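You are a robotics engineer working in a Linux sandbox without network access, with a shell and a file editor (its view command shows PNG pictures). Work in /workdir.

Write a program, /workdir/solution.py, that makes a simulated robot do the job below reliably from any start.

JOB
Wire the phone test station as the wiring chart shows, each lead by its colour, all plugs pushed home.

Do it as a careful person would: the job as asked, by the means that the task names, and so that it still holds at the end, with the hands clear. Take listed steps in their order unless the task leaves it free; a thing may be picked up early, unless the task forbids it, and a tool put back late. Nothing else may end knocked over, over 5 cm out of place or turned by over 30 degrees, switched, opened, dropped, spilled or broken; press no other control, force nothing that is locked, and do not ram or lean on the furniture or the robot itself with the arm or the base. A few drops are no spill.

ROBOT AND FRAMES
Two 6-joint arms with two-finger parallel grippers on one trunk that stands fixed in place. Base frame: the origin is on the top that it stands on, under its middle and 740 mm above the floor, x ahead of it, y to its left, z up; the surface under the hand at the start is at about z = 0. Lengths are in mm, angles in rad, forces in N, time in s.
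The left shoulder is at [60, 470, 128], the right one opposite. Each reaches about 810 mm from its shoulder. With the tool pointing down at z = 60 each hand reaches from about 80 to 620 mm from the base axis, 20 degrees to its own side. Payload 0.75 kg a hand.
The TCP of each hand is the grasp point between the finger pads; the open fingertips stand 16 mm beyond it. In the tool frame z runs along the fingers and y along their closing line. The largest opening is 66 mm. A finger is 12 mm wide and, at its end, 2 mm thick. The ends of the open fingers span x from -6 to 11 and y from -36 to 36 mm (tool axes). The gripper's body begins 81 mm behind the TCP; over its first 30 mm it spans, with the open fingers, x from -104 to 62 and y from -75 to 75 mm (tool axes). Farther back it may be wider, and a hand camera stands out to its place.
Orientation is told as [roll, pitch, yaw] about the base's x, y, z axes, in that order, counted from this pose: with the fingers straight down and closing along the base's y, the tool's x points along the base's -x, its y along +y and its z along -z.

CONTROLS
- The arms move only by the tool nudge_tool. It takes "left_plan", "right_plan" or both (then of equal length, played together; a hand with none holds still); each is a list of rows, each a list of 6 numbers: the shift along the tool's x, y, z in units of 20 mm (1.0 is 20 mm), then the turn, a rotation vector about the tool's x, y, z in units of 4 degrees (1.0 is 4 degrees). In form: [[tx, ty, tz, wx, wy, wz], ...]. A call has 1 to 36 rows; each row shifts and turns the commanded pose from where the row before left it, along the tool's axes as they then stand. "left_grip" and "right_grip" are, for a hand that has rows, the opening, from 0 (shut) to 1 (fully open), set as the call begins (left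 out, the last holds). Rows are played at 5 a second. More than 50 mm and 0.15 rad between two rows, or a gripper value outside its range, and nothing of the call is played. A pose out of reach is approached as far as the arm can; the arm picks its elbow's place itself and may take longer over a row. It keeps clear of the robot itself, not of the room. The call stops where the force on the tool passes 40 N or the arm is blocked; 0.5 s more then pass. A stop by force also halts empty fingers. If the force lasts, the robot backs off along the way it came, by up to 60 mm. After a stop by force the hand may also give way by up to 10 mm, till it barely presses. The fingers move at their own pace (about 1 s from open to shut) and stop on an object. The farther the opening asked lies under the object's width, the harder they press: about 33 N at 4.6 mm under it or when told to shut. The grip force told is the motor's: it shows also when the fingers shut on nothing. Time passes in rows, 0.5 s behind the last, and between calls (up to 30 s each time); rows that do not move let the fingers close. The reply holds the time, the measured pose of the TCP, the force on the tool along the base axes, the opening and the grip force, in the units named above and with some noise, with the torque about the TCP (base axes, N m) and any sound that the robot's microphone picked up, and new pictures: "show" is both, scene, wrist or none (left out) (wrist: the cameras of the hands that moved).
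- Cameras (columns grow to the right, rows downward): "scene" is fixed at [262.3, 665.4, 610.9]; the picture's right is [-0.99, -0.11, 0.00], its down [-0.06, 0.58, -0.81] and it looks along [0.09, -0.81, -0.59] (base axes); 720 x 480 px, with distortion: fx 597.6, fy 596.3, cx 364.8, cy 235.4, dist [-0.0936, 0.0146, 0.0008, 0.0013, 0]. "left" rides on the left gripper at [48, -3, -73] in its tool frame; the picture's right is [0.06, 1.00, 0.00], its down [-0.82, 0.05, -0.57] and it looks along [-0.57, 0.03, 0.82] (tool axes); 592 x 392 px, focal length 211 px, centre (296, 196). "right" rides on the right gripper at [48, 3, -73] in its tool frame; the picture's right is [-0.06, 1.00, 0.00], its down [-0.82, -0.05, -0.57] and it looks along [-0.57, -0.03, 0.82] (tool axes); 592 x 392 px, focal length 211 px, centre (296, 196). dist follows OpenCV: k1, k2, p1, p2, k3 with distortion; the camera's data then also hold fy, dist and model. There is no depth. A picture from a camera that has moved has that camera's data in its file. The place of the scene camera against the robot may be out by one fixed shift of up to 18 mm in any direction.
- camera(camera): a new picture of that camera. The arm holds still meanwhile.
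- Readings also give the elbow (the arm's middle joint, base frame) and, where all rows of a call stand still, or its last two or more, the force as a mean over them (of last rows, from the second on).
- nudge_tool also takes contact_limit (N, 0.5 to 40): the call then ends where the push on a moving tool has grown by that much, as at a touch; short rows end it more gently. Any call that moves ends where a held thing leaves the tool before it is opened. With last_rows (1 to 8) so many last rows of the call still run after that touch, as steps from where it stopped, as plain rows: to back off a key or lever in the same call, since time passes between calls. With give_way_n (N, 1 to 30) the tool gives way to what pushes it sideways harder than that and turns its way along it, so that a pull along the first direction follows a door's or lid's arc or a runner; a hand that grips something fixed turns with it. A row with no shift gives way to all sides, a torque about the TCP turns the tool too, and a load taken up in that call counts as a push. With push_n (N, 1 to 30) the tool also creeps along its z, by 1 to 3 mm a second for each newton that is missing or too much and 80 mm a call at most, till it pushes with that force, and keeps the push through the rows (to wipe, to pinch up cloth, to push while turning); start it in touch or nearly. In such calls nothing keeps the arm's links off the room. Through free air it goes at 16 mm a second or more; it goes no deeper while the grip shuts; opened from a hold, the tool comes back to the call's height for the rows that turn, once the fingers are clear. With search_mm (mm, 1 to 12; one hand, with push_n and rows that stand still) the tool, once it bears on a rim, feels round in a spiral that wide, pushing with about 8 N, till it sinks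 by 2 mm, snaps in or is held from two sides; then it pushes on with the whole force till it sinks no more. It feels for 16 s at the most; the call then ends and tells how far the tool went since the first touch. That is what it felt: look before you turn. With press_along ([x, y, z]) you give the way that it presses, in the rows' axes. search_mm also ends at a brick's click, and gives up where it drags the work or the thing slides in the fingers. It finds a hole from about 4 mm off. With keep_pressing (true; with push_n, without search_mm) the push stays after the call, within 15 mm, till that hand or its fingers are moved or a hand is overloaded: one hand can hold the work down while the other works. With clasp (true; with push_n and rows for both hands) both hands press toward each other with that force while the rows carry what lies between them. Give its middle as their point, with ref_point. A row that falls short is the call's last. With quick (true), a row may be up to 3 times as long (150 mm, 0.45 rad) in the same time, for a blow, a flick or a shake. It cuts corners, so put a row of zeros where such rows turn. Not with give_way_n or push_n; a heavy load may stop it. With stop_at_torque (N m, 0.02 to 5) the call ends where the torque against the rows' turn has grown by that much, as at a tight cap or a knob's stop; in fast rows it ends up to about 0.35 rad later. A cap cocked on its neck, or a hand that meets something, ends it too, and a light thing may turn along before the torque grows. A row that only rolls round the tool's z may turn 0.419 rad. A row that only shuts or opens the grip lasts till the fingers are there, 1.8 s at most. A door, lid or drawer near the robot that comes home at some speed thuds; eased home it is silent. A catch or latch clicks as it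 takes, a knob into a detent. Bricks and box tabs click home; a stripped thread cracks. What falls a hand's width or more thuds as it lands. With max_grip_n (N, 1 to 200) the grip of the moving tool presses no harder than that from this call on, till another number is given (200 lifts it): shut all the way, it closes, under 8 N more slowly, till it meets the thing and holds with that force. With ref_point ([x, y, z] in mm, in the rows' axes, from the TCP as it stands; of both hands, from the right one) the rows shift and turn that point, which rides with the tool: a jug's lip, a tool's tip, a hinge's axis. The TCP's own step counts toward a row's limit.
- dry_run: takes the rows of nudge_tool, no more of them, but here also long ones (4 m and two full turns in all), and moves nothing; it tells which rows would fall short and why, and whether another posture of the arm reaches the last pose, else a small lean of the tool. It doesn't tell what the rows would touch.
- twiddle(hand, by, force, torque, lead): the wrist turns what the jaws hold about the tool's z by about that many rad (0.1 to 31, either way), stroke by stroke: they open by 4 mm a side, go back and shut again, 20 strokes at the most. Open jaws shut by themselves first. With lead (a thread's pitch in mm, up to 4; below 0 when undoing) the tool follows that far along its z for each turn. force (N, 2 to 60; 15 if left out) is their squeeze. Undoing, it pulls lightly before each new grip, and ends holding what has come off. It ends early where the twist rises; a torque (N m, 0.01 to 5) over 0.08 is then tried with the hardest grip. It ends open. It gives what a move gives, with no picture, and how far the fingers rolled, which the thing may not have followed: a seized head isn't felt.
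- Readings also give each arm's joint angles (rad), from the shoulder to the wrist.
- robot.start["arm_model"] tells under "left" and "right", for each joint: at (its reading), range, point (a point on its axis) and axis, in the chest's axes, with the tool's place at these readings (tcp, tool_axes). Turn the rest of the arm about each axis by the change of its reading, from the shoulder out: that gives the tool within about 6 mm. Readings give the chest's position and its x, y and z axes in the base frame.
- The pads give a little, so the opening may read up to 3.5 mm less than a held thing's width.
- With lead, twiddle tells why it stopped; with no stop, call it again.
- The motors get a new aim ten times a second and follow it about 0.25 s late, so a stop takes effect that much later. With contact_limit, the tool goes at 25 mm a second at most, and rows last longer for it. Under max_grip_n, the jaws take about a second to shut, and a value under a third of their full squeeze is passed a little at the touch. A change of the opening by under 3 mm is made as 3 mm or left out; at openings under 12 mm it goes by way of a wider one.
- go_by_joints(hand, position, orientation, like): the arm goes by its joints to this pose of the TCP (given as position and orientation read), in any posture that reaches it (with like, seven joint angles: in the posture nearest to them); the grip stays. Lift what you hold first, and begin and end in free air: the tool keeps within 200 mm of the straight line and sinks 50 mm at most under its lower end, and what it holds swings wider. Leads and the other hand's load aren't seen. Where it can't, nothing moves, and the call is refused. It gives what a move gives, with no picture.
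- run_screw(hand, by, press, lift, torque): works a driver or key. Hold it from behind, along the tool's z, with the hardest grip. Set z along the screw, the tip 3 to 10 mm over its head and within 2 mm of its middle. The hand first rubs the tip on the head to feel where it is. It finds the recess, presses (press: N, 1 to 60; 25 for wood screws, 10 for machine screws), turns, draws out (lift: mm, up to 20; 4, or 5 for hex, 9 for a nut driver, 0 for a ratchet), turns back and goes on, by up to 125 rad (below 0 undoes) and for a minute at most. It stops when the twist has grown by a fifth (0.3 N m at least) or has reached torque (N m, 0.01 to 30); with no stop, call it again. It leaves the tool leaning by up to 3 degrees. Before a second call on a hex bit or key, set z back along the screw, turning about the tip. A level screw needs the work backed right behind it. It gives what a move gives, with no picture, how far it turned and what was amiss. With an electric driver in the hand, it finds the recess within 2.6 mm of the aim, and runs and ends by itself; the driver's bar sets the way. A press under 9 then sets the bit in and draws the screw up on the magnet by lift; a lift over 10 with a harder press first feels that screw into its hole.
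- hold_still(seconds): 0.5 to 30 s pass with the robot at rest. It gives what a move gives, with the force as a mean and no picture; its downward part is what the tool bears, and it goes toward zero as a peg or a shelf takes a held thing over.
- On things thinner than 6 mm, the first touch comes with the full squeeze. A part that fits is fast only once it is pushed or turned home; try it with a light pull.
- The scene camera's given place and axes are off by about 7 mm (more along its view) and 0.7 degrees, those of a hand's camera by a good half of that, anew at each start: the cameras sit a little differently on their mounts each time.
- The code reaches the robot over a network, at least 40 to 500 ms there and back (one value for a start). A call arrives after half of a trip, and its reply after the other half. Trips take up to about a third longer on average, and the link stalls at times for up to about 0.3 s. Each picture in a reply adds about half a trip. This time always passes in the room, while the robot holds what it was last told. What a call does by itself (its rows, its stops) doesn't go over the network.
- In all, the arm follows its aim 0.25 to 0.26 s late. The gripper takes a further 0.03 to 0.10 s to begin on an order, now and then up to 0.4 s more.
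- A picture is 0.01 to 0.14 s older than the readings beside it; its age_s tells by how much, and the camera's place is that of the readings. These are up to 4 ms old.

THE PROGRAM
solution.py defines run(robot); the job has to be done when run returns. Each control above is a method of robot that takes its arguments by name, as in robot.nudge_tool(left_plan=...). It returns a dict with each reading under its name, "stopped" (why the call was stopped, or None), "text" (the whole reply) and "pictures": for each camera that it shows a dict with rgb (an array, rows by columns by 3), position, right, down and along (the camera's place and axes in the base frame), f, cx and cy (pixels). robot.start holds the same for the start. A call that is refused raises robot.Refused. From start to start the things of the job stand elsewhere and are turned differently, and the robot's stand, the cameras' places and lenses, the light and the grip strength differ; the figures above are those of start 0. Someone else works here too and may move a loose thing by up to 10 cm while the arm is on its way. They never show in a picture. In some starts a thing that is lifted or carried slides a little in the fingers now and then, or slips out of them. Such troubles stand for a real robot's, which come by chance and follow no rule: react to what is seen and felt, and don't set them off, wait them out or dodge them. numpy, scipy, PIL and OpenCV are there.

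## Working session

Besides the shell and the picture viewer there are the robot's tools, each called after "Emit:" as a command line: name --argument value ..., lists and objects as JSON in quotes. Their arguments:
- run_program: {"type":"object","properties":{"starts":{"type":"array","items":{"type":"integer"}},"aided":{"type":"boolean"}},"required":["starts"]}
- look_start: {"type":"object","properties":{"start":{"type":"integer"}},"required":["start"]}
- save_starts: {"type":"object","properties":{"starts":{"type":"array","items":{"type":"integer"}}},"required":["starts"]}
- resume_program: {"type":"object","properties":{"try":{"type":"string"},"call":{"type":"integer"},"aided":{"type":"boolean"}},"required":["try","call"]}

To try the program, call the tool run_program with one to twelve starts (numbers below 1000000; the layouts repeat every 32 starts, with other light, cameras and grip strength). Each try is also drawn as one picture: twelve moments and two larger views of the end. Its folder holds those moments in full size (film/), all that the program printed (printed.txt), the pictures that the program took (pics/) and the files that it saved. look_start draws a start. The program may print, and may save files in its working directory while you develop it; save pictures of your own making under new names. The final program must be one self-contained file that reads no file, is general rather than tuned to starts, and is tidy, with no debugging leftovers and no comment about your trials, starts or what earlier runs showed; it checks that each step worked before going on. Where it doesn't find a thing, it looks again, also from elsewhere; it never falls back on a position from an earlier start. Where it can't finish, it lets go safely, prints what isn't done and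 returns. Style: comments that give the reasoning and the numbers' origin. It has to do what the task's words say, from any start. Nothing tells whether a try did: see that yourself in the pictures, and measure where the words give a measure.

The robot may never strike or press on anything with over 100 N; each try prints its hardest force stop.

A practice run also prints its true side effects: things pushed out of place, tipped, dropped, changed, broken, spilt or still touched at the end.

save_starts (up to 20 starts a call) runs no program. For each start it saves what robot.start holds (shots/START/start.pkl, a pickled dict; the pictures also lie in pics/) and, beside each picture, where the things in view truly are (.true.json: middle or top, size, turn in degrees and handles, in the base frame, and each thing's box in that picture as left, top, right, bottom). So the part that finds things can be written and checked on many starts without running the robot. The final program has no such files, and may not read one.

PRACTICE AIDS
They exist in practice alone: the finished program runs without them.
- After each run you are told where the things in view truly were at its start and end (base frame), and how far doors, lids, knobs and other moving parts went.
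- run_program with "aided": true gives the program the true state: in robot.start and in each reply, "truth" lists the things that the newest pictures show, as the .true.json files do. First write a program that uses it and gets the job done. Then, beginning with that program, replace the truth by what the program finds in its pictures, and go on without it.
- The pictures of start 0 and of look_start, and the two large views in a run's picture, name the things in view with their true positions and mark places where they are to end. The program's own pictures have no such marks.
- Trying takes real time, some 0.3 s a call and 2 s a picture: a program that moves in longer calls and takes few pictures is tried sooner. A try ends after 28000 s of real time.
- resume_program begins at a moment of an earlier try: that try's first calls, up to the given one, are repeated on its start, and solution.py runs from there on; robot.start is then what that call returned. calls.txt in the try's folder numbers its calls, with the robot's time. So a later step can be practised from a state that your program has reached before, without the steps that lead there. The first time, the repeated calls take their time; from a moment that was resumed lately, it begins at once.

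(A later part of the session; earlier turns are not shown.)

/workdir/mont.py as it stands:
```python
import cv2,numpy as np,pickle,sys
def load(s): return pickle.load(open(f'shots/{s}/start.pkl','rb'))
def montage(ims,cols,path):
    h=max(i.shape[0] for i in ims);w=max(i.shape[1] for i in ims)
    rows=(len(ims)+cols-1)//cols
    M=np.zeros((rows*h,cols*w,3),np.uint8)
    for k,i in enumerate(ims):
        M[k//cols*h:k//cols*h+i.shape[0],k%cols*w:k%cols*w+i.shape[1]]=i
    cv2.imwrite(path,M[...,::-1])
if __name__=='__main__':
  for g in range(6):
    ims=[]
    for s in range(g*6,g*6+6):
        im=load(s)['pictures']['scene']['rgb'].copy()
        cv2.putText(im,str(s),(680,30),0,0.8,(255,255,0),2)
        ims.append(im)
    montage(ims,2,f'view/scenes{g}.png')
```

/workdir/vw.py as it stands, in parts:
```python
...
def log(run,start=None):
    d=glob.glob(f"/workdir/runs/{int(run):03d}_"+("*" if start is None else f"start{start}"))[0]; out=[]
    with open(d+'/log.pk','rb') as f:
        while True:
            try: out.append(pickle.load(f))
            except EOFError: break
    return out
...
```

```bash
cd /workdir && cat src/g_rig.py src/z_main.py dev.py devx.py off.py lg.py show.py pl.py build.sh; ls
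```

```text
# ---------------------------------------------------------------- moving and looking

class Setback(Exception):
    """A step didn't work, and may be tried again."""


def heading_of(tool):
    return np.arctan2(-tool[0, 1], tool[1, 1])


class Rig:
    """Both hands, moved by their true poses. Only one at a time is out over the bench."""

    def __init__(self, robot):
        self.robot = robot
        self.hands = [Hand(robot, side) for side in ("left", "right")]
        self.world = World(self.hands)
        self.busy = None

    def posture(self, hand, pose):
        """The joint readings for a true pose of the tool, or None where the arm can't well take it."""
        wrist, shoulder = apply(pose, (0, 0, -200)), hand.points[1]
        # Upper arm and forearm are 606 mm together; the trunk is a pole of 45 mm radius at the origin.
        reach = wrist[:2] - shoulder[:2]
        nearest = shoulder[:2] + reach * np.clip(-shoulder[:2] @ reach / (reach @ reach), 0, 1)
        if not 150 < np.linalg.norm(wrist - shoulder) < 585 or np.linalg.norm(nearest) < 110:
            return None
        bearing = np.arctan2(reach[1], reach[0])
        roll = (heading_of(pose) - bearing + np.pi) % (2 * np.pi) - np.pi
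        q = self.world.reading(hand, pose, np.array([-hand.sign * bearing, 0.2, 1.5, 0, 1.3, hand.sign * roll]))
        if q is None or np.any(q < hand.limits[:, 0] + 0.08) or np.any(q > hand.limits[:, 1] - 0.08) or q[4] < 0.2:
            return None
        return q

    def clear(self, pose, opening):
        """Whether the gripper keeps off the devices and the trunk."""
        points = apply(pose, gripper_points(opening))
        for name, place in self.world.devices().items():
            local = apply(invert(place), points)
            if np.all((local > DEVICES[name].low - 2) & (local < DEVICES[name].high + 2), 1).any():
                return False
        return np.linalg.norm(points[:, :2], axis=1).min() > 70

    def reaches(self, hand, opening, *poses):
        return all(self.posture(hand, pose) is not None and self.clear(pose, opening) for pose in poses)

    def passable(self, hand, poses):
        pose, q = self.world.tool(hand), hand.q
        low, high = hand.limits[:, 0] + 0.03, hand.limits[:, 1] - 0.03
        low[4] = 0.1        # near 0 the wrist's first and last joint line up
        low, high = np.minimum(low, q - 0.02), np.maximum(high, q + 0.02)
        for goal in poses:
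            step = gap(pose, goal)
            count = int(max(np.linalg.norm(step[:3]) / 40, np.linalg.norm(step[3:]) / 0.2)) + 1
            for k in range(1, count + 1):
                q = self.world.reading(hand, moved(pose, step * k / count), q)
                if q is None or np.any(q < low) or np.any(q > high):
                    return False
            pose = goal
        return True

    def go(self, hand, *poses, **options):
        """Moves the tool straight through true poses."""
        if not self.passable(hand, poses):
            raise Setback("the arm can't get there")
        goals, q = [], hand.q
        for pose in poses:
            q = self.world.reading(hand, pose, q)
            goals.append(hand.forward(q)[0])
        hand.move(*goals, **options)
        if hand.reply["stopped"]:
            raise Setback(hand.reply["stopped"])

    def settle(self, hand, pose, within, **options):
        """Goes to a pose, and again while friction leaves the tool too far to the side of it."""
        for _ in range(3):
            self.go(hand, pose, **options)
            if np.linalg.norm(gap(self.world.tool(hand), pose)[:2]) < within:
                break

    def travel(self, hand, goal, height=110.0, **options):
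        """Up, over and down to a pose, turning the way round that the wrist allows."""
        self.call(hand)
        here = self.world.tool(hand)
        ends = [shifted(pose, Z * max(0, height - pose[2, 3])) for pose in (here, goal)]
        spin = (heading_of(goal) - heading_of(here) + np.pi) % (2 * np.pi) - np.pi
        middle = (ends[0][:3, 3] + ends[1][:3, 3]) / 2
        routes = [[]] + [[frame(tool_axes(heading_of(here) + total / 2, 0.15), middle + Y * hand.sign * aside)]
                         for total in (spin, spin - np.sign(spin) * 2 * np.pi) for aside in (0, 50, 120)]
        for route in routes:
            poses = [ends[0], *route, ends[1], goal]
            if self.passable(hand, poses):
                return self.go(hand, *poses, **options)
        raise Setback("the arm can't get there")

    def call(self, hand):
        """Makes room for a hand: the other one goes to its own side."""
        other = self.busy
        if other not in (None, hand):
            self.travel(other, frame(tool_axes(0, 0.1), (290, 420 * other.sign, 220)), pace=45)
        self.busy = hand

    def view(self, hand):
        if hand.side not in (hand.reply.get("pictures") or {}):
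            hand.read(self.robot.camera(camera=hand.side))
        return hand.view()

    def look(self, hand):
        """Brings the map up to date with the hand's picture, and gives what it shows."""
        view = self.view(hand)
        self.world.observe(hand, view)
        return Sight(view, self.world.camera(hand), self.world.devices())

    def look_down(self, spot, hands):
        """Looks at a spot from as nearly above it as one of these hands can. Where that isn't
        possible, it looks from behind: most cables run that way, so their height misleads least."""
        for asides in ((0, 35), (70, 110, 160)):
            for hand in hands:
                for aside in asides:
                    for lean, ahead in ((-0.3, -15), (-0.55, 30), (-0.1, -45), (0.1, -75), (0.3, -110), (-0.7, 70)):
                        axes, eye = tool_axes(0, lean), np.array([spot[0] + ahead, spot[1] + aside * hand.sign, 180])
                        pose = frame(axes, eye - axes @ hand.mount[:3, 3])
                        if eye[0] < self.world.state[0] - 15 and self.reaches(hand, 66, pose):
                            self.travel(hand, pose, pace=45, grip=66, show="wrist")
                            return self.look(hand)
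        return None

    def survey(self):
        """Each hand finds its camera's mount over the bare bench, and then the station."""
        for hand in self.hands[::-1]:
            for x, y in ((190, 170), (170, 100), (220, 260)):
                self.travel(hand, frame(tool_axes(0, -0.35), (x, y * hand.sign, 175)), pace=45, grip=66, show="wrist")
                if hand.find_mount() > 0.6:
                    break
            for x, y, z, lean in ((260, 130, 290, 0.55), (300, 80, 300, 0.45), (220, 160, 300, 0.6)):
                self.travel(hand, frame(tool_axes(0, lean), (x, y * hand.sign, z)), pace=45, show="wrist")
                if self.world.survey(hand, hand.view()):
                    break
            else:
                raise Setback("the station isn't to be seen")
        return True


def run(robot):
    Job(robot).run()


# ---- development only
import pickle as _pk, time as _tm, traceback as _tb
np.set_printoptions(suppress=True, precision=1, linewidth=220)
_nf = None
def note(*w):
    global _nf
    if _nf is None: _nf = open('notes.txt', 'w')
    print(*w, file=_nf, flush=True)
class _Rec:
    def __init__(s, r):
        s._r = r; s.start = r.start; s.Refused = r.Refused; s._f = open('log.pk', 'wb'); s.n = 0
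        s._put('start', {}, r.start)
    def _put(s, n, k, o):
        o = dict(o)
        o['pictures'] = {c: {**p, 'rgb': cv2.imencode('.png', p['rgb'])[1]} for c, p in (o.get('pictures') or {}).items()}
        _pk.dump((n, k, o), s._f); s._f.flush()
    def __getattr__(s, n):
        def f(**k):
            o = getattr(s._r, n)(**k); s.n += 1; s._put(n, k, o); return o
        return f
_run = run
def run(robot):
    _run(_Rec(robot))
_Job_init = Job.__init__
def _init(self, robot):
    _Job_init(self, robot); robot.__dict__['job'] = self
Job.__init__ = _init
def _state(job):
    simple = lambda o: {k: copy.deepcopy(v) for k, v in o.__dict__.items() if k not in ('robot', 'reply')}
    plug = lambda p: p and (p.colour, p.kind.name, p.pose)
    return dict(world=simple(job.world), hands=[simple(h) for h in job.hands], busy=job.busy and job.busy.side, held=plug(job.held),
                seen=[plug(p) for p in job.seen.values()], home={s.name: c for s, c in job.home.items()},
                places={n: s.place for n, s in SOCKETS.items()})
def _restore(robot, d, reply):
    job = Job.__new__(Job); job.robot = robot; job.hands = []
    for h in d['hands']:
        H = Hand.__new__(Hand); H.__dict__.update(h); H.robot = robot; H.reply = reply; job.hands.append(H)
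    job.world = World(job.hands); job.world.__dict__.update(d['world'])
    plug = lambda p: p and Plug(p[0], WIDE if p[1] == 'wide' else NARROW, p[2])
    job.busy = {h.side: h for h in job.hands}.get(d['busy']); job.held = plug(d['held']); job.mirages = []; job.chance = np.random.default_rng(0)
    job.seen = {(p.colour, p.kind): p for p in map(plug, d['seen'])}; job.home = {SOCKETS[n]: c for n, c in d['home'].items()}
    for n, p in d['places'].items(): SOCKETS[n].place = p
    return job
def _getattr(s, n):
    def f(**k):
        # the state as it stands after the last reply was worked in; only the aim is already that of this call
        if 'job' in s.__dict__:
            st = _state(s.job)
            for h, H in zip(st['hands'], s.job.hands):
                h['next_aim'] = h['aim']
                h['aim'] = getattr(H, '_aim0', h['aim']) if H.side + '_plan' in k else h['aim']
            with open('states.pk', 'ab') as g: _pk.dump((s.n, st), g)
        o = getattr(s._r, n)(**k); s.n += 1; s._put(n, k, o); return o
    return f
_Rec.__getattr__ = _getattr
_rows = Arm.rows
def _rows2(self, poses):
    self._aim0 = self.aim
    return _rows(self, poses)
Arm.rows = _rows2


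# ---- experiment helpers
def deg(g): return np.r_[g[:3], np.degrees(g[3:])]
def resume(robot, run, n):
    with open(f'/workdir/runs/{run}/states.pk', 'rb') as f:
        while True:
            k, s = _pk.load(f)
            if k == n: break
    robot = _Rec(robot); job = _restore(robot, s, robot.start); robot.__dict__['job'] = job
    return job
_resume = resume
def resume(robot, run, n):
    job = _resume(robot, run, n)
    for H in job.hands:
        if not hasattr(H, 'sag'): H.sag = H.lag.mean(0); H.adrift = False
    return job
import glob
exec(''.join(open(f).read() for f in sorted(glob.glob('/workdir/src/[a-y]_*.py'))))
from vw import log,pic,up,lab,crop,montage,load
import time
note=print
np.set_printoptions(suppress=True,precision=2,linewidth=220)
class Fake:
    def __init__(s,o): s.start=o
def dec(o):
    o=dict(o);o['pictures']={c:{**p,'rgb':cv2.imdecode(p['rgb'],1)} for c,p in o['pictures'].items()};return o
def base(view,z): return cv2.resize(np.uint8(np.clip(view.rgb,0,1.4)**.7*200*(0.6+0.4*view.free[...,None])),None,fx=z,fy=z,interpolation=cv2.INTER_CUBIC)
def draw(W,hand,view,z=2,im=None):
    im=base(view,z);p=W.match(view,W.camera(hand),W.devices(),2)[0]
    for u in view.project(apply(invert(W.camera(hand))@W.station,p)): dot(im,u,z)
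    return im
def dot(im,u,z,c=(255,0,255),r=1.0): cv2.circle(im,tuple(int(v) for v in np.round(((u+.5)*z-.5)*16)),int(16*r),c,-1,cv2.LINE_AA,4)
class Replay:
    """plays a logged run back to the program, whatever it asks for"""
    Refused=RuntimeError
    def __init__(s,L): s.L=L;s.n=0;s.start=dec(L[0][2])
    def __getattr__(s,name):
        def f(**k):
            s.n+=1
            if s.n>=len(s.L): raise StopIteration
            assert s.L[s.n][0]==name,(s.n,name,s.L[s.n][0])
            o=s.L[s.n][2]
            return dec(o) if o.get('pictures') else o
        return f
def deg(g): return np.r_[g[:3], np.degrees(g[3:])]
import pickle
exec('def _restore'+open('/workdir/dev.py').read().split('def _restore')[1].split('def _getattr')[0])
def states(run,start):
    out={}
    with open(glob.glob(f'/workdir/runs/{run:03d}_start{start}')[0]+'/states.pk','rb') as f:
        while True:
            try: n,s=pickle.load(f); out[n]=s
            except EOFError: return out
class Run:
    def __init__(s,run,start): s.L=log(run,start); s.S=states(run,start)
    def job(s,n):
        R=Fake(None); R.n=n; o=s.L[n][2]; return _restore(R,s.S[n],dec(o) if o.get('pictures') else o)
    def sight(s,n):
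        J=s.job(n); H=[h for h in J.hands if h.side in s.L[n][2]['pictures']][0]
        return J,H,Sight(H.view(),J.world.camera(H),J.world.devices())
def outl(im,S,plug,z,c=(255,0,255)):
    for u in plug.outline(S.view,S.into@plug.pose)[1]: dot(im,u,z,c)
def grey(a,z): return cv2.resize(np.uint8(np.clip(a,0,1)*255)[...,None].repeat(3,2),None,fx=z,fy=z,interpolation=cv2.INTER_NEAREST)
import sys
from off import *
# lg.py RUN START a b : calls a..b with true tool pose
run,start,a,b=map(int,sys.argv[1:5]); R=Run(run,start)
np.set_printoptions(suppress=True,precision=1,linewidth=220)
for n in range(a,b+1):
    name,k,o=R.L[n]
    if n not in R.S: break
    J=R.job(n); side=[s for s in('left','right') if s+'_plan' in k]
    H=[h for h in J.hands if h.side==(side[0] if side else k.get('camera',J.busy.side))][0]; T=J.world.tool(H)
    tip=apply(T,TIP_NEAR*[1,0,1])
    print(n,H.side[0],len(k.get(H.side+'_plan',[])),'g',k.get(H.side+'_grip') and round(66*k[H.side+'_grip']),'tip',tip,'hd',round(np.degrees(heading_of(T))),'lean',round(float(np.arccos(-T[2,2])),2),'F',o[H.side+'_contact_force'],'w',o[H.side+'_gripper_width'],o[H.side+'_grip_force'],'P' if o.get('pictures') else '',o.get('heard',''),(o['stopped'] or '')[:110])
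import sys
from off import *
def sheet(run,start,idx,box=None,z=1.0,cols=4,path='view/a.png',gamma=0.7):
    L=log(run,start); ims=[]
    for i in idx:
        if i>=len(L) or not L[i][2].get('pictures'): continue
        im=up(pic(L,i)['rgb'])
        if box: im=im[box[1]:box[3],box[0]:box[2]]
        im=np.uint8((im/255.)**gamma*255)
        ims.append(lab(cv2.resize(im,None,fx=z,fy=z,interpolation=cv2.INTER_CUBIC if z>1 else cv2.INTER_AREA),i))
    montage(ims,cols,path)
if __name__=='__main__':
    a=sys.argv; idx=[]
    for w in a[3].split(','):
        idx+=list(range(int(w.split('-')[0]),int(w.split('-')[1])+1)) if '-' in w else [int(w)]
    if len(a)>4 and a[4]=='c': sheet(int(a[1]),int(a[2]),idx,(216,130,376,290),2.0,4)
    elif len(a)>4 and a[4]=='f': sheet(int(a[1]),int(a[2]),idx,None,1.0,2)
    else: sheet(int(a[1]),int(a[2]),idx,None,0.7,3)
import sys
from off import *
# pl.py RUN START x y idxlist [half]: top-down crops about a bench point from the listed pictures
def top(S,x,y,half=60,g=0.4,z=4):
    st=np.arange(-half,half,g); pts=np.stack(np.meshgrid(x-st,y-st,[z],indexing='ij'),-1)[:,:,0]
    return np.uint8(np.clip(S.read(S.view.rgb,pts),0,1.4)**.7*200)
if __name__=='__main__':
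    a=sys.argv; R=Run(int(a[1]),int(a[2])); x,y=float(a[3]),float(a[4]); idx=[]
    for w in a[5].split(','): idx+=list(range(int(w.split('-')[0]),int(w.split('-')[1])+1)) if '-' in w else [int(w)]
    half=float(a[6]) if len(a)>6 else 60; ims=[]
    for n in idx:
        if n in R.S and R.L[n][2].get('pictures'):
            J,H,S=R.sight(n); u=S.pixels(np.array([[x,y,4.]])); d=apply(S.into,(x,y,4))[2]
            if d<20 or not S.view.sees(u)[0]: continue
            r=int(half*S.view.f/d); im=np.pad(base(S.view,1),((400,400),(400,400),(0,0))); u=np.int32(u[0])+400; r=min(r,390)
            ims.append(lab(up(cv2.resize(im[u[1]-r:u[1]+r,u[0]-r:u[0]+r],(300,300),interpolation=cv2.INTER_CUBIC)),n))
    montage(ims,4,'view/a.png')
cd /workdir; cat src/*.py dev.py > solution.py; python3 -c "import solution"
__pycache__
ba.pk
ba.py
build.sh
camerr.py
dev.py
devx.py
fing.py
front9.st
kin.py
lag2.py
lag3.py
lag4.py
lag5.py
lagfit.py
lay.py
lay2.py
lg.py
meas.py
mkstates.py
mont.py
off.py
pics
pl.py
runs
shots
show.py
solution.py
src
src_ctx2
src_ctx3
src_ctx4
start0
t1.py
t2.py
t3.py
t4.py
t5.py
t6.py
tr.py
view
vw.py
x1.py
x10.py
x11.py
x12.py
x2.py
x3.py
x4.py
x5.py
x6.py
x7.py
x8.py
x9.py
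xlib.py
```

View /workdir/start0/pics/000_scene.png

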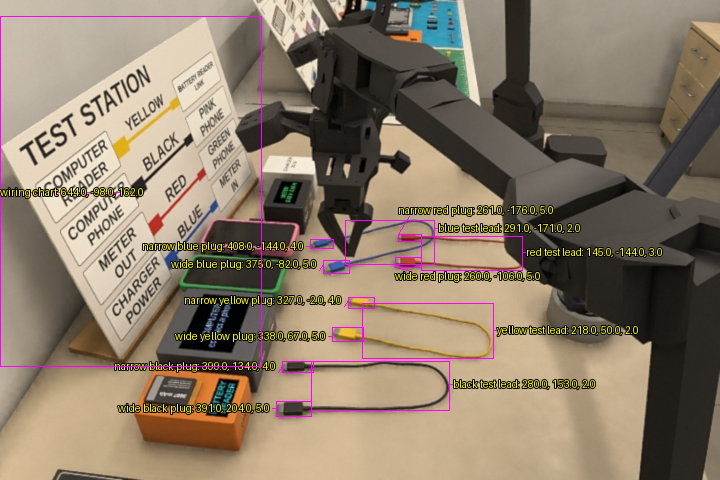

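```bash
cd /workdir && ls runs | tail -8 && ls runs/020_start1 runs/020_start1/film && cat lay.py lay2.py vw.py && python3 lay2.py | head -50
```

```text
018_start0
019_start0
020_start0
020_start1
020_start2
020_start3
020_start4
020_start5
runs/020_start1:
calls.txt
film
film.png
log.pk
notes.txt
pics
printed.txt
solution.py
states.pk

runs/020_start1/film:
00_0s.png
01_26s.png
02_65s.png
03_90s.png
04_117s.png
05_149s.png
06_212s.png
07_264s.png
08_333s.png
09_413s.png
10_574s.png
11_647s.png
import json,glob,numpy as np
for d in sorted(glob.glob('shots/*'),key=lambda s:int(s.split('/')[1])):
    T={}
    for f in glob.glob(d+'/pics/*.true.json')+glob.glob(d+'/*.true.json'):
        j=json.load(open(f)); j=j if isinstance(j,list) else j.get('things',j)
        for t in j: T[t['name']]=t
    P={k:v for k,v in T.items() if 'plug' in k}
    print(d[6:],' '.join(f"{'K' if 'black' in k else k.split()[1][0].upper()}{k[0]}({v['centre'][0]:.0f},{v['centre'][1]:.0f},{v['yaw']+90:.0f})" for k,v in sorted(P.items(),key=lambda kv:-kv[1]['centre'][1])), [round(c) for c in T.get('wiring chart',{}).get('centre',[0,0])[:2]])
import json,pickle,numpy as np,cv2
out=[]
for s in range(32):
    st=pickle.load(open(f'shots/{s}/start.pkl','rb')); p=st['pictures']['scene']
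    import glob
    T={}
    for f in glob.glob(f'shots/{s}/pics/*.true.json'):
        d=json.load(open(f)); d=d if isinstance(d,list) else d.get('things',d)
        for t in d: T[t['name']]=t
    rgb=p['rgb'].astype(float); m=(rgb[...,0]>rgb[...,1]*1.35)&(rgb[...,1]>rgb[...,2]*1.5)&(rgb[...,0]>60)
    m=cv2.morphologyEx(np.uint8(m),cv2.MORPH_OPEN,np.ones((7,7))); m[:150]=0
    v,u=np.nonzero(m); d=np.array(p['along'])+(np.median(u)-p['cx'])/p['f']*np.array(p['right'])+(np.median(v)-p['cy'])/p['f']*np.array(p['down'])
    q=np.array(p['position'])+d*(35-p['position'][2])/d[2]
    cx=T['wiring chart']['centre'][0]; face=340 if cx<583 else 390 if cx<635 else 440
    g=50*round((q[1]-250)/50)
    r={k[0].upper().replace('B','K' if k=='black' else 'B')+e[0]:T[f'{e} {k} plug']['centre'] for k in('black','yellow','blue','red') for e in('wide','narrow') if f'{e} {k} plug' in T}
    print(s,face,g,int(q[1]),' '.join(f'{k}({face-v[0]:.0f},{v[1]-g:.0f})' for k,v in r.items()))
import cv2,numpy as np,pickle,sys
from mont import montage,load
def pics(run):
    L=pickle.load(open(f'runs/{run}/log.pkl','rb'))
    return L
def crop(im,cx,cy,w,h,z):
    im=cv2.getRectSubPix(im,(w,h),(cx,cy))
    return cv2.resize(im,None,fx=z,fy=z,interpolation=cv2.INTER_CUBIC)
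def lab(im,t):
    im=np.ascontiguousarray(im); cv2.putText(im,str(t),(4,18),0,0.6,(255,255,0),2); return im
def camR(p): return np.stack([p['right'],p['down'],p['along']],1)
def proj(p,X):
    Y=(np.asarray(X,float)-p['position'])@camR(p)
    return np.stack([p['cx']+p['f']*Y[...,0]/Y[...,2],p['cy']+p['f']*Y[...,1]/Y[...,2]],-1)
def back(p,u,v,z):
    d=camR(p)@np.array([(u-p['cx'])/p['f'],(v-p['cy'])/p['f'],1])
    return p['position']+d*(z-p['position'][2])/d[2]
import glob,os
def log(run,start=None):
    d=glob.glob(f"/workdir/runs/{int(run):03d}_"+("*" if start is None else f"start{start}"))[0]; out=[]
    with open(d+'/log.pk','rb') as f:
        while True:
            try: out.append(pickle.load(f))
            except EOFError: break
    return out
def pic(L,i,c=None):
    P=L[i][2]['pictures']; p=dict(P[c] if c else P.get('left',P.get('right',P.get('scene'))))
    p['rgb']=cv2.imdecode(p['rgb'],1); return p
def up(im,z=1): return cv2.resize(np.ascontiguousarray(im[::-1,::-1]),None,fx=z,fy=z,interpolation=cv2.INTER_CUBIC)
0 440 0 250 Kw(49,204) Kn(41,134) Yw(102,67) Yn(113,-2) Bw(65,-82) Bn(32,-144) Rw(180,-106) Rn(179,-176)
1 340 50 290 Kw(70,249) Kn(93,183) Yw(99,79) Yn(104,10) Bw(72,-125) Bn(39,-188) Rw(115,-228) Rn(91,-294)
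2 340 50 300 Kw(52,249) Kn(63,180) Yw(38,112) Yn(52,43) Bw(43,-19) Bn(37,-89) Rw(137,-242) Rn(97,-300)
3 340 50 278 Kw(61,285) Kn(71,215) Yw(138,111) Yn(123,42) Bw(69,-102) Bn(79,-171) Rw(124,-231) Rn(114,-300)
4 340 0 251 Kw(53,316) Kn(50,246) Yw(74,124) Yn(82,55) Bw(141,82) Bn(163,14) Rw(55,-171) Rn(58,-241)
5 440 0 231 Kw(71,292) Kn(39,230) Yw(117,136) Yn(135,67) Bw(149,3) Bn(170,-64) Rw(168,-118) Rn(169,-188)
6 390 100 350 Kw(110,194) Kn(129,127) Yw(96,84) Yn(122,19) Bw(14,-76) Bn(35,-143) Rw(70,-211) Rn(85,-279)
7 340 0 259 Kw(57,299) Kn(78,232) Yw(42,135) Yn(78,76) Bw(59,-39) Bn(60,-109) Rw(203,-135) Rn(175,-200)
8 390 100 335 Kw(58,183) Kn(89,121) Yw(72,39) Yn(54,-29) Bw(133,-91) Bn(95,-150) Rw(182,-178) Rn(201,-251)
9 340 100 345 Kw(77,206) Kn(85,137) Yw(93,78) Yn(124,16) Bw(37,-2) Bn(47,-71) Rw(41,-175) Rn(44,-244)
10 390 0 244 Kw(63,179) Kn(98,119) Yw(81,38) Yn(74,-32) Bw(133,-19) Bn(144,-89) Rw(86,-193) Rn(124,-253)
11 340 100 349 Kw(86,195) Kn(93,125) Yw(43,25) Yn(82,-33) Bw(116,-119) Bn(92,-184) Rw(104,-267) Rn(111,-329)
12 440 -50 182 Kw(72,255) Kn(42,192) Yw(55,56) Yn(98,0) Bw(105,-53) Bn(140,-114) Rw(159,-181) Rn(200,-239)
13 340 0 244 Kw(95,271) Kn(77,203) Yw(104,86) Yn(74,23) Bw(32,-65) Bn(47,-128) Rw(39,-187) Rn(84,-238)
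14 340 0 249 Kw(101,284) Kn(157,231) Yw(90,145) Yn(122,85) Bw(25,-28) Bn(62,-87) Rw(132,-127) Rn(112,-194)
15 340 50 277 Kw(105,275) Kn(84,209) Yw(148,57) Yn(172,-9) Bw(137,-85) Bn(108,-150) Rw(209,-168) Rn(226,-240)
16 340 0 269 Kw(106,255) Kn(110,185) Yw(99,117) Yn(91,48) Bw(135,-6) Bn(99,-66) Rw(71,-178) Rn(50,-245)
17 440 0 259 Kw(72,218) Kn(89,159) Yw(104,96) Yn(111,44) Bw(116,-43) Bn(82,-105) Rw(148,-93) Rn(161,-161)
18 440 0 225 Kw(67,237) Kn(87,170) Yw(25,92) Yn(58,30) Bw(163,101) Bn(158,28) Rw(118,-127) Rn(121,-197)
19 390 50 281 Kw(79,254) Kn(97,186) Yw(91,71) Yn(125,10) Bw(134,-36) Bn(163,-100) Rw(144,-165) Rn(160,-233)
20 440 0 274 Kw(98,248) Kn(141,192) Yw(97,103) Yn(148,29) Bw(172,72) Bn(167,1) Rw(127,-108) Rn(137,-177)
21 440 50 311 Kw(66,187) Kn(107,131) Yw(44,80) Yn(65,13) Bw(145,40) Bn(152,-30) Rw(158,-100) Rn(129,-163)
22 340 50 299 Kw(151,278) Kn(114,219) Yw(97,128) Yn(79,61) Bw(232,79) Bn(254,12) Rw(147,-182) Rn(151,-252)
23 340 0 230 Kw(111,202) Kn(127,134) Yw(156,77) Yn(192,16) Bw(62,10) Bn(84,-57) Rw(176,-177) Rn(141,-237)
24 440 50 278 Kw(80,219) Kn(123,164) Yw(110,80) Yn(72,21) Bw(77,-56) Bn(43,-117) Rw(154,-193) Rn(119,-254)
25 340 0 273 Kw(85,250) Kn(51,189) Yw(109,87) Yn(77,25) Bw(72,-74) Bn(51,-141) Rw(162,-100) Rn(183,-167)
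26 390 0 246 Kw(55,225) Kn(92,165) Yw(57,58) Yn(16,1) Bw(95,-62) Bn(119,-128) Rw(63,-202) Rn(68,-272)
27 340 50 311 Kw(75,175) Kn(76,105) Yw(98,47) Yn(86,-22) Bw(125,-88) Bn(87,-147) Rw(118,-258) Rn(101,-308)
28 390 0 270 Kw(80,228) Kn(103,162) Yw(76,58) Yn(68,-11) Bw(178,-21) Bn(162,-89) Rw(128,-185) Rn(92,-246)
29 340 0 256 Kw(104,224) Kn(88,156) Yw(105,114) Yn(108,44) Bw(84,-15) Bn(78,-85) Rw(139,-60) Rn(121,-128)
30 390 -50 209 Kw(86,291) Kn(122,231) Yw(85,160) Yn(106,93) Bw(102,26) Bn(79,-40) Rw(158,-44) Rn(139,-111)
31 390 50 281 Kw(103,145) Kn(99,75) Yw(96,17) Yn(109,-52) Bw(120,-96) Bn(90,-159) Rw(187,-149) Rn(188,-219)
```

View /workdir/runs/020_start1/film.png

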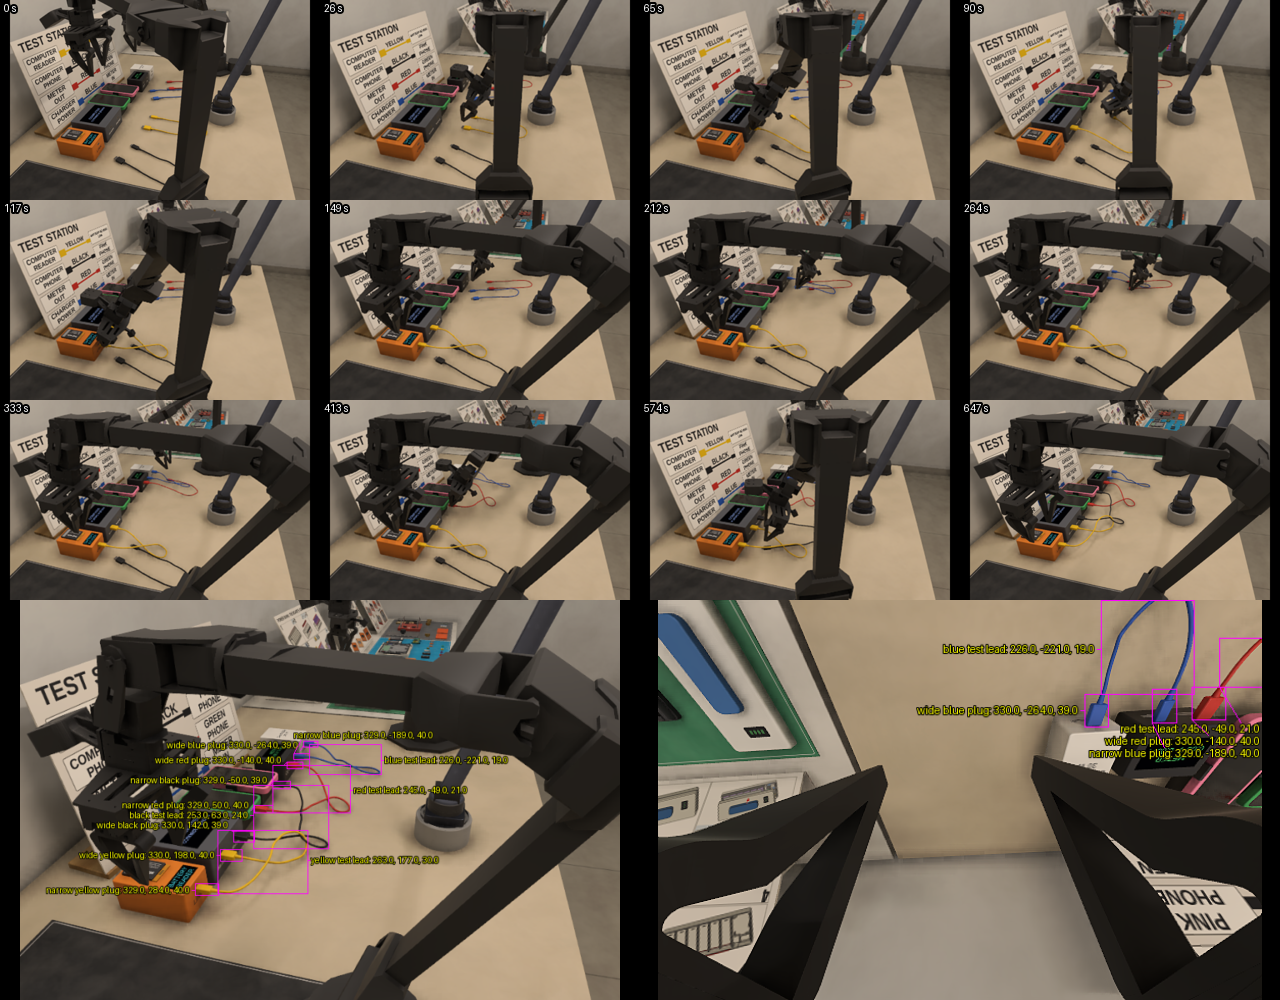

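```bash
cd /workdir && cut -c1-170 runs/020_start1/notes.txt | grep -v "      " | uniq | head -150
```

```text
   look 6 left [228. 195.] (84, 98)
   look 7 left [236. 126.] (81, 93)
7 yellow computer READER [236. 127.] -3 merit 0.92 crossed 0 ('left', 0.5)
   pull 6
   hover 8 0.98 [ 0.5 -0.  -0.3  1.2  1.1  0.4] (135, 164)
   close 11 0.98 [ 1.5 -0.2 -1.6 -0.7  0.1 -0.3]
   down [ 0.6 -0.3  1.4]
   shut 15 15.9 [1.3 3.1 1.4]
   free 16 260 0.0
   held 17 1.0 [-1.1 -0.3 -0.6 -0.1  2.6  0.7] rough 1228 [-1.2 -0.6  2.4]
   socket 18 0.69 (33, 36) [-0.  -0.4  0.1]
   socket 19 0.68 (54, 56) [0. 0. 0.]
   peck (0, 0)
   press 27 snap [ 8.3 -0.2 -0.4] [1.7, -1.7, -0.9]
   look 30 left [232.  56.] (100, 104)
30 yellow battery reader LINK [237.  57.] -32 merit 0.86 crossed 0 ('left', 0.5)
   pull 6
   hover 31 0.95 [ 0.1 -0.1  0.1  0.6 -0.1  0.2] (205, 230)
   close 34 0.98 [-0.2  0.   0.5  0.6  0.   0.2]
   down [ 0.  -0.5  0.1]
   shut 37 11.5 [ 1.2 -0.1 -0.1]
   free 38 165 0.0
   held 39 1.0 [ 0.1 -0.3 -0.1 -0.1  2.   0.6] rough 773 [-0.  -0.1  1.6]
   socket 40 0.88 (28, 41) [-0.  -0.1  0.6]
   socket 41 0.76 (42, 52) None
   peck (0, 0)
   press 45  [-1.2 -2.8 -0.6] [0.6, -0.5, -0.2]
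   peck (0, 0)
   press 54 snap [5.4 0.4 0.3] [-0.6, 0.1, -0.6]
   look 58 right [ 227. -191.] (117, 144)
   look 59 right [ 298. -137.] (119, 133)
59 blue meter IN [ 298. -138.] 29 merit 0.76 crossed 0 ('right', 0.5)
   pull 6
   hover 60 0.92 [ 0.8  0.7  0.   0.2  0.6 -0.5] (131, 185)
   close 63 0.98 [-1.4 -0.   1.  -0.7  0.8  0. ]
   down [ 0.6  0.7 -0.2]
   shut 66 11.5 [-0.1  2.3 -0.4]
   free 67 169 0.0
   held 68 1.0 [-0.2 -0.2 -0.3  0.   3.3  0.5] rough 820 [-0.5 -0.5  4. ]
   socket 69 0.84 (50, 60) None
   socket 70 0.81 (49, 67) None
   peck (0, 0)
   press 77 snap [4.4 0.4 0.2] [-0.9, -0.5, 0.6]
   look 80 right [264. -77.] (115, 131)
80 blue charger POWER [263. -77.] 20 merit 0.82 crossed 0 ('right', 0.5)
   pull 6
   hover 81 0.91 [ 0.8 -0.  -0.2  0.7 -0.9 -0.2] (116, 175)
   close 84 0.96 [ 2.1  0.6 -1.2  0.6  2.6  0.1]
   down [ 0.  -0.3  2.2]
   shut 88 15.9 [-0.5  2.7  2.2]
   free 89 261 0.01
   held 90 0.87 [-1.7 -0.1 -1.  -0.1  4.3  0.6] rough 1317 [-1.8 -1.   4.8]
   socket 91 0.97 (33, 39) [ 0.  -0.3 -0.3]
   socket 92 0.94 (41, 51) [-0.   0.2 -0.3]
   peck (0, 0)
   press 102 snap [ 7.3 -0.4  0. ] [2.8, 1.0, -4.7]
   look 105 right [ 220. -179.] (110, 142)
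105 red meter OUT [ 221. -179.] 22 merit 0.89 crossed 0 ('right', 0.5)
   pull 6
   hover 106 0.93 [ 0.6  1.6 -0.3  1.8  0.2 -0.2] (135, 207)
   close 109 0.94 [ 0.8  0.4 -1.1 -1.4  1.  -0.4]
   down [0.6 1.2 2. ]
   shut 113 15.9 [0.9 2.8 1.9]
   free 114 259 0.0
   held 115 0.86 [-1.8 -0.1 -1.   0.   4.4  0.1] rough 1378 [-1.8 -1.   4.4]
   socket 116 0.83 (38, 53) [-0.   0.9  0.3]
   socket 117 0.8 (45, 68) [ 0.  -0.8 -0. ]
   peck (0, 0)
   press 126 snap [ 8.4  0.1 -0.2] [1.7, 1.7, -3.2]
   look 129 right [ 246. -245.] (99, 114)
129 red green phone [ 249. -245.] 17 merit 0.82 crossed 145 ('right', 0.5)
   pull 23
   hover 130 0.92 [-0.   0.7  0.   1.5  0.5 -0. ] (124, 158)
   close 133 0.92 [ 0.2 -1.5  0.1 -0.5  0.2 -1.6]
   down [3.7 0.6 0.2]
   shut 136 12.9 [3.4 1.9 0.1]
SETBACK 136 the fingers are 12.9 mm apart on a thing 12 mm wide
   look 139 right [ 249. -245.] (94, 111)
139 red green phone [ 250. -265.] -5 merit 0.88 crossed 39 ('right', 0.5)
   pull 6
   hover 140 0.91 [-0.8  0.8  0.   0.6  0.5 -0.3] (78, 95)
   close 143 0.97 [-1.2 -0.4 -0.3  0.   1.  -0. ]
   down [-0.2  0.5  0.1]
   shut 146 11.5 [-0.5  3.4 -0.3]
   free 147 170 0.0
   held 148 1.0 [-0.4 -0.2 -0.2 -0.   0.2  0.3] rough 797 [-0.5 -0.3  1.2]
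   socket 149 0.88 (39, 52) [-0.   0.8  0.2]
   socket 150 0.78 (46, 61) None
   peck (0, 0)
   press 164  [-1.1  1.6  0.2] [-1.2, -3.2, 0.0]
   peck (0, 1.1)
   press 170  [-0.8  2.9 -0.5] [-0.5, -1.4, -0.1]
   peck (0, -1.1)
   press 175  [-0.6  2.5 -2.9] [-0.5, 1.2, 0.1]
   held 177 1.0 [ 0.1 -0.   0.  -0.  -0.4 -0. ] rough 838 [-0.2 -0.  -0.4]
   socket 178 0.9 (52, 67) [ 0.  -1.3  0. ]
   socket 179 0.27 (58, 71) None
   peck (0, 0)
   press 189 snap [6.  0.  0.2] [-0.1, -1.3, -2.1]
   look 193 left [229. 142.] (74, 96)
   look 194 left [273. 131.] (98, 125)
   look 195 left [266. 299.] (112, 119)
195 black computer PHONE [266. 298.] -18 merit 0.86 crossed 27 ('left', 0.5)
   pull 6
   hover 196 0.85 [ 0.7 -0.2 -0.2  1.   0.7  0.3] (137, 148)
   close 199 0.9 [ 0.7 -0.4 -1.1 -0.4  0.5 -0.2]
   down [-0.1 -0.8  1.1]
   shut 203 28.5 [1.  0.5 1.4]
SETBACK 203 the fingers are 28.5 mm apart on a thing 17 mm wide
   look 206 left [266. 298.] (107, 116)
206 black computer PHONE [267. 300.] -17 merit 0.88 crossed 8 ('left', 0.5)
   shift grip left 0.05 [-48.   0.] 6.2 41
   spot [228. 150.] 0
   pull 63
   hover 207 0.92 [ 0.5 -0.  -0.1  0.4  0.2  0.4] (161, 173)
   down [ 0.2 -0.1  0.1]
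   shut 213 1.9 [0.7 0.5 0.2]
   look 219 left [228. 150.] (67, 89)
219 black computer PHONE [229. 151.] -5 merit 0.94 crossed 1 ('left', 0.5)
   pull 6
   hover 220 0.91 [ 0.5 -0.6 -0.3  0.8  1.1  0.3] (127, 154)
   close 223 0.81 [ 1.   0.3 -1.6 -0.3  0.2  0.2]
   down [0.2 0.2 1.2]
   shut 227 15.9 [0.9 3.6 1. ]
   free 228 262 0.0
   held 229 1.0 [-0.7 -0.3 -0.2 -0.1 -0.4  0.7] rough 1191 [-0.9 -0.4  0.8]
   socket 230 0.73 (43, 50) [ 0.  -0.5 -0. ]
   socket 231 0.68 (56, 67) None
   peck (0, 0)
   press 239 snap [ 8.5  0.8 -0.7] [1.8, -2.2, -3.0]
   look 242 left [245. 231.] (92, 113)
242 black pink phone [268. 241.] 22 merit 0.89 crossed 1 ('left', 0.5)
   pull 6
   hover 243 0.93 [-0.1 -0.3  0.1  2.1  0.6  0.1] (136, 145)
   close 246 0.7 [-0.7 -0.4  0.3 -0.5  0.3 -0. ]
   down [ 0.4 -0.8 -0.3]
   shut 249 11.5 [-0.8  3.  -0.5]
   free 250 166 0.0
   held 251 1.0 [ 1.1 -0.3  0.2 -0.1  2.1  0.5] rough 718 [1.  0.1 4. ]
   socket 252 0.94 (55, 59) [ 0.  -0.3  0.2]
   socket 253 0.65 (55, 78) None
   peck (0, 0)
   press 261 snap [5.1 0.6 0.7] [0.6, -1.1, -0.3]
inspect 264 battery reader LINK 0.77 0.9 (129, 142)
inspect 265 computer READER 0.99 0.7 (98, 122)
inspect 266 computer PHONE 0.74 0.5 (102, 142)
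inspect 267 green phone 0.99 0.8 (127, 185)
inspect 269 pink phone 0.75 -0.3 (136, 176)
inspect 270 meter OUT 0.95 0.6 (121, 145)
inspect 271 meter IN 0.84 1.1 (115, 128)
```

```bash
cd /workdir && cp -r src src_ctx5 && cat > t7.py <<'E'
from off import *
import collections
keys=collections.Counter(); ex={}
for s in range(6):
    L=log(20,s)
    for n,(name,k,o) in enumerate(L):
        for kk in o:
            keys[kk]+=1; ex.setdefault(kk,(s,n,str(o[kk])[:300]))
        if o.get('stopped'): print(s,n,o['stopped'][:200])
        if 'out of reach' in o.get('text',''): print('OOR',s,n,o.get('out of reach'), o.get('stopped'))
for k,v in keys.items(): print(k,v,ex[k] if v<1500 else '')
E
python3 t7.py | cut -c1-420
```

```text
0 255 stopped in row 4 (right hand): the arm was blocked; the commanded pose is now the measured one
0 266 stopped in row 4 (right hand): the arm was blocked; the commanded pose is now the measured one
1 163 stopped in row 3 (right hand): the arm was blocked; the commanded pose is now the measured one
1 203 stopped in row 1 (left hand): the force on the tool passed its limit at 49 N (the readings are from after the stop); the commanded pose is now the measured one
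2 172 stopped in row 1 (left hand): the force on the tool passed its limit at 50 N (the readings are from after the stop); the commanded pose is now the measured one
3 138 stopped in row 4 (right hand): the arm was blocked; the commanded pose is now the measured one
3 168 stopped in row 4 (left hand): the arm was blocked; the commanded pose is now the measured one
4 235 stopped in row 4 (right hand): the arm was blocked; the commanded pose is now the measured one
4 250 stopped in row 1 (left hand): the force on the tool passed its limit at 52 N (the readings are from after the stop); the commanded pose is now the measured one
4 263 stopped in row 1 (left hand): the force on the tool passed its limit at 49 N (the readings are from after the stop); the commanded pose is now the measured one
OOR 4 366 None None
OOR 4 383 None None
OOR 4 384 None None
OOR 4 385 None None
OOR 4 386 None None
OOR 4 387 None None
OOR 4 388 None None
OOR 4 389 None None
OOR 4 390 None None
OOR 4 391 None None
OOR 4 392 None None
OOR 4 393 None None
OOR 4 394 None None
OOR 4 395 None None
OOR 4 400 None None
OOR 4 401 None None
OOR 4 402 None None
OOR 4 403 None None
OOR 4 404 None None
stopped 2357 
text 2357 
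t 2357 
left_position 2357 
left_orientation 2357 
left_contact_force 2357 
left_moment 2357 
left_gripper_width 2357 
left_grip_force 2357 
left_joint angles 2357 
left_elbow 2357 
right_position 2357 
right_orientation 2357 
right_contact_force 2357 
right_moment 2357 
right_gripper_width 2357 
right_grip_force 2357 
right_joint angles 2357 
right_elbow 2357 
chest position 2357 
chest axes 2357 
truth 2357 
pictures 2357 
arm_model 6 (0, 0, "{'left': {'at': [0.90303, 0.2721, 0.0, 1.19189, -0.0007, 1.69733, 0.89727], 'range': [[-3.05433, 3.05433], [-1.81514, 1.22173], [0.0, 0.0], [0.03491, 3.10669], [-3.05433, 3.05433], [-1.8326, 2.19911], [-3.05433, 3.05433]], 'point': [[60.0, 470.0, -48.0], [60.0, 470.0, 0.0], [60.0, 470.0, 0.0], [145.")
left_mean force 521 (0, 1, '[-0.95, 1.18, -0.51]')
right_mean force 521 (0, 1, '[1.16, 1.8, -0.17]')
right joints allow a turn about the tool's z of 1255 (0, 1, '[2.094, -4.014]')
left joints allow a turn about the tool's z of 1096 (0, 4, '[4.014, -2.094]')
heard 50 (0, 24, 'snap')
stops so far 974 (0, 255, '1')
stopped in row 4 (right hand) 4 (0, 255, 'the arm was blocked; the commanded pose is now the measured one')
stopped in row 3 (right hand) 1 (1, 163, 'the arm was blocked; the commanded pose is now the measured one')
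stopped in row 1 (left hand) 4 (1, 203, 'the force on the tool passed its limit at 49 N (the readings are from after the stop); the commanded pose is now the measured one')
stopped in row 4 (left hand) 1 (3, 168, 'the arm was blocked; the commanded pose is now the measured one')
left hand out of reach, approached as far as the arm can 19 (4, 366, "row 1 (row 1: the arm can't take that pose from this posture; short by 0.0 mm and 0.07 rad)")
```

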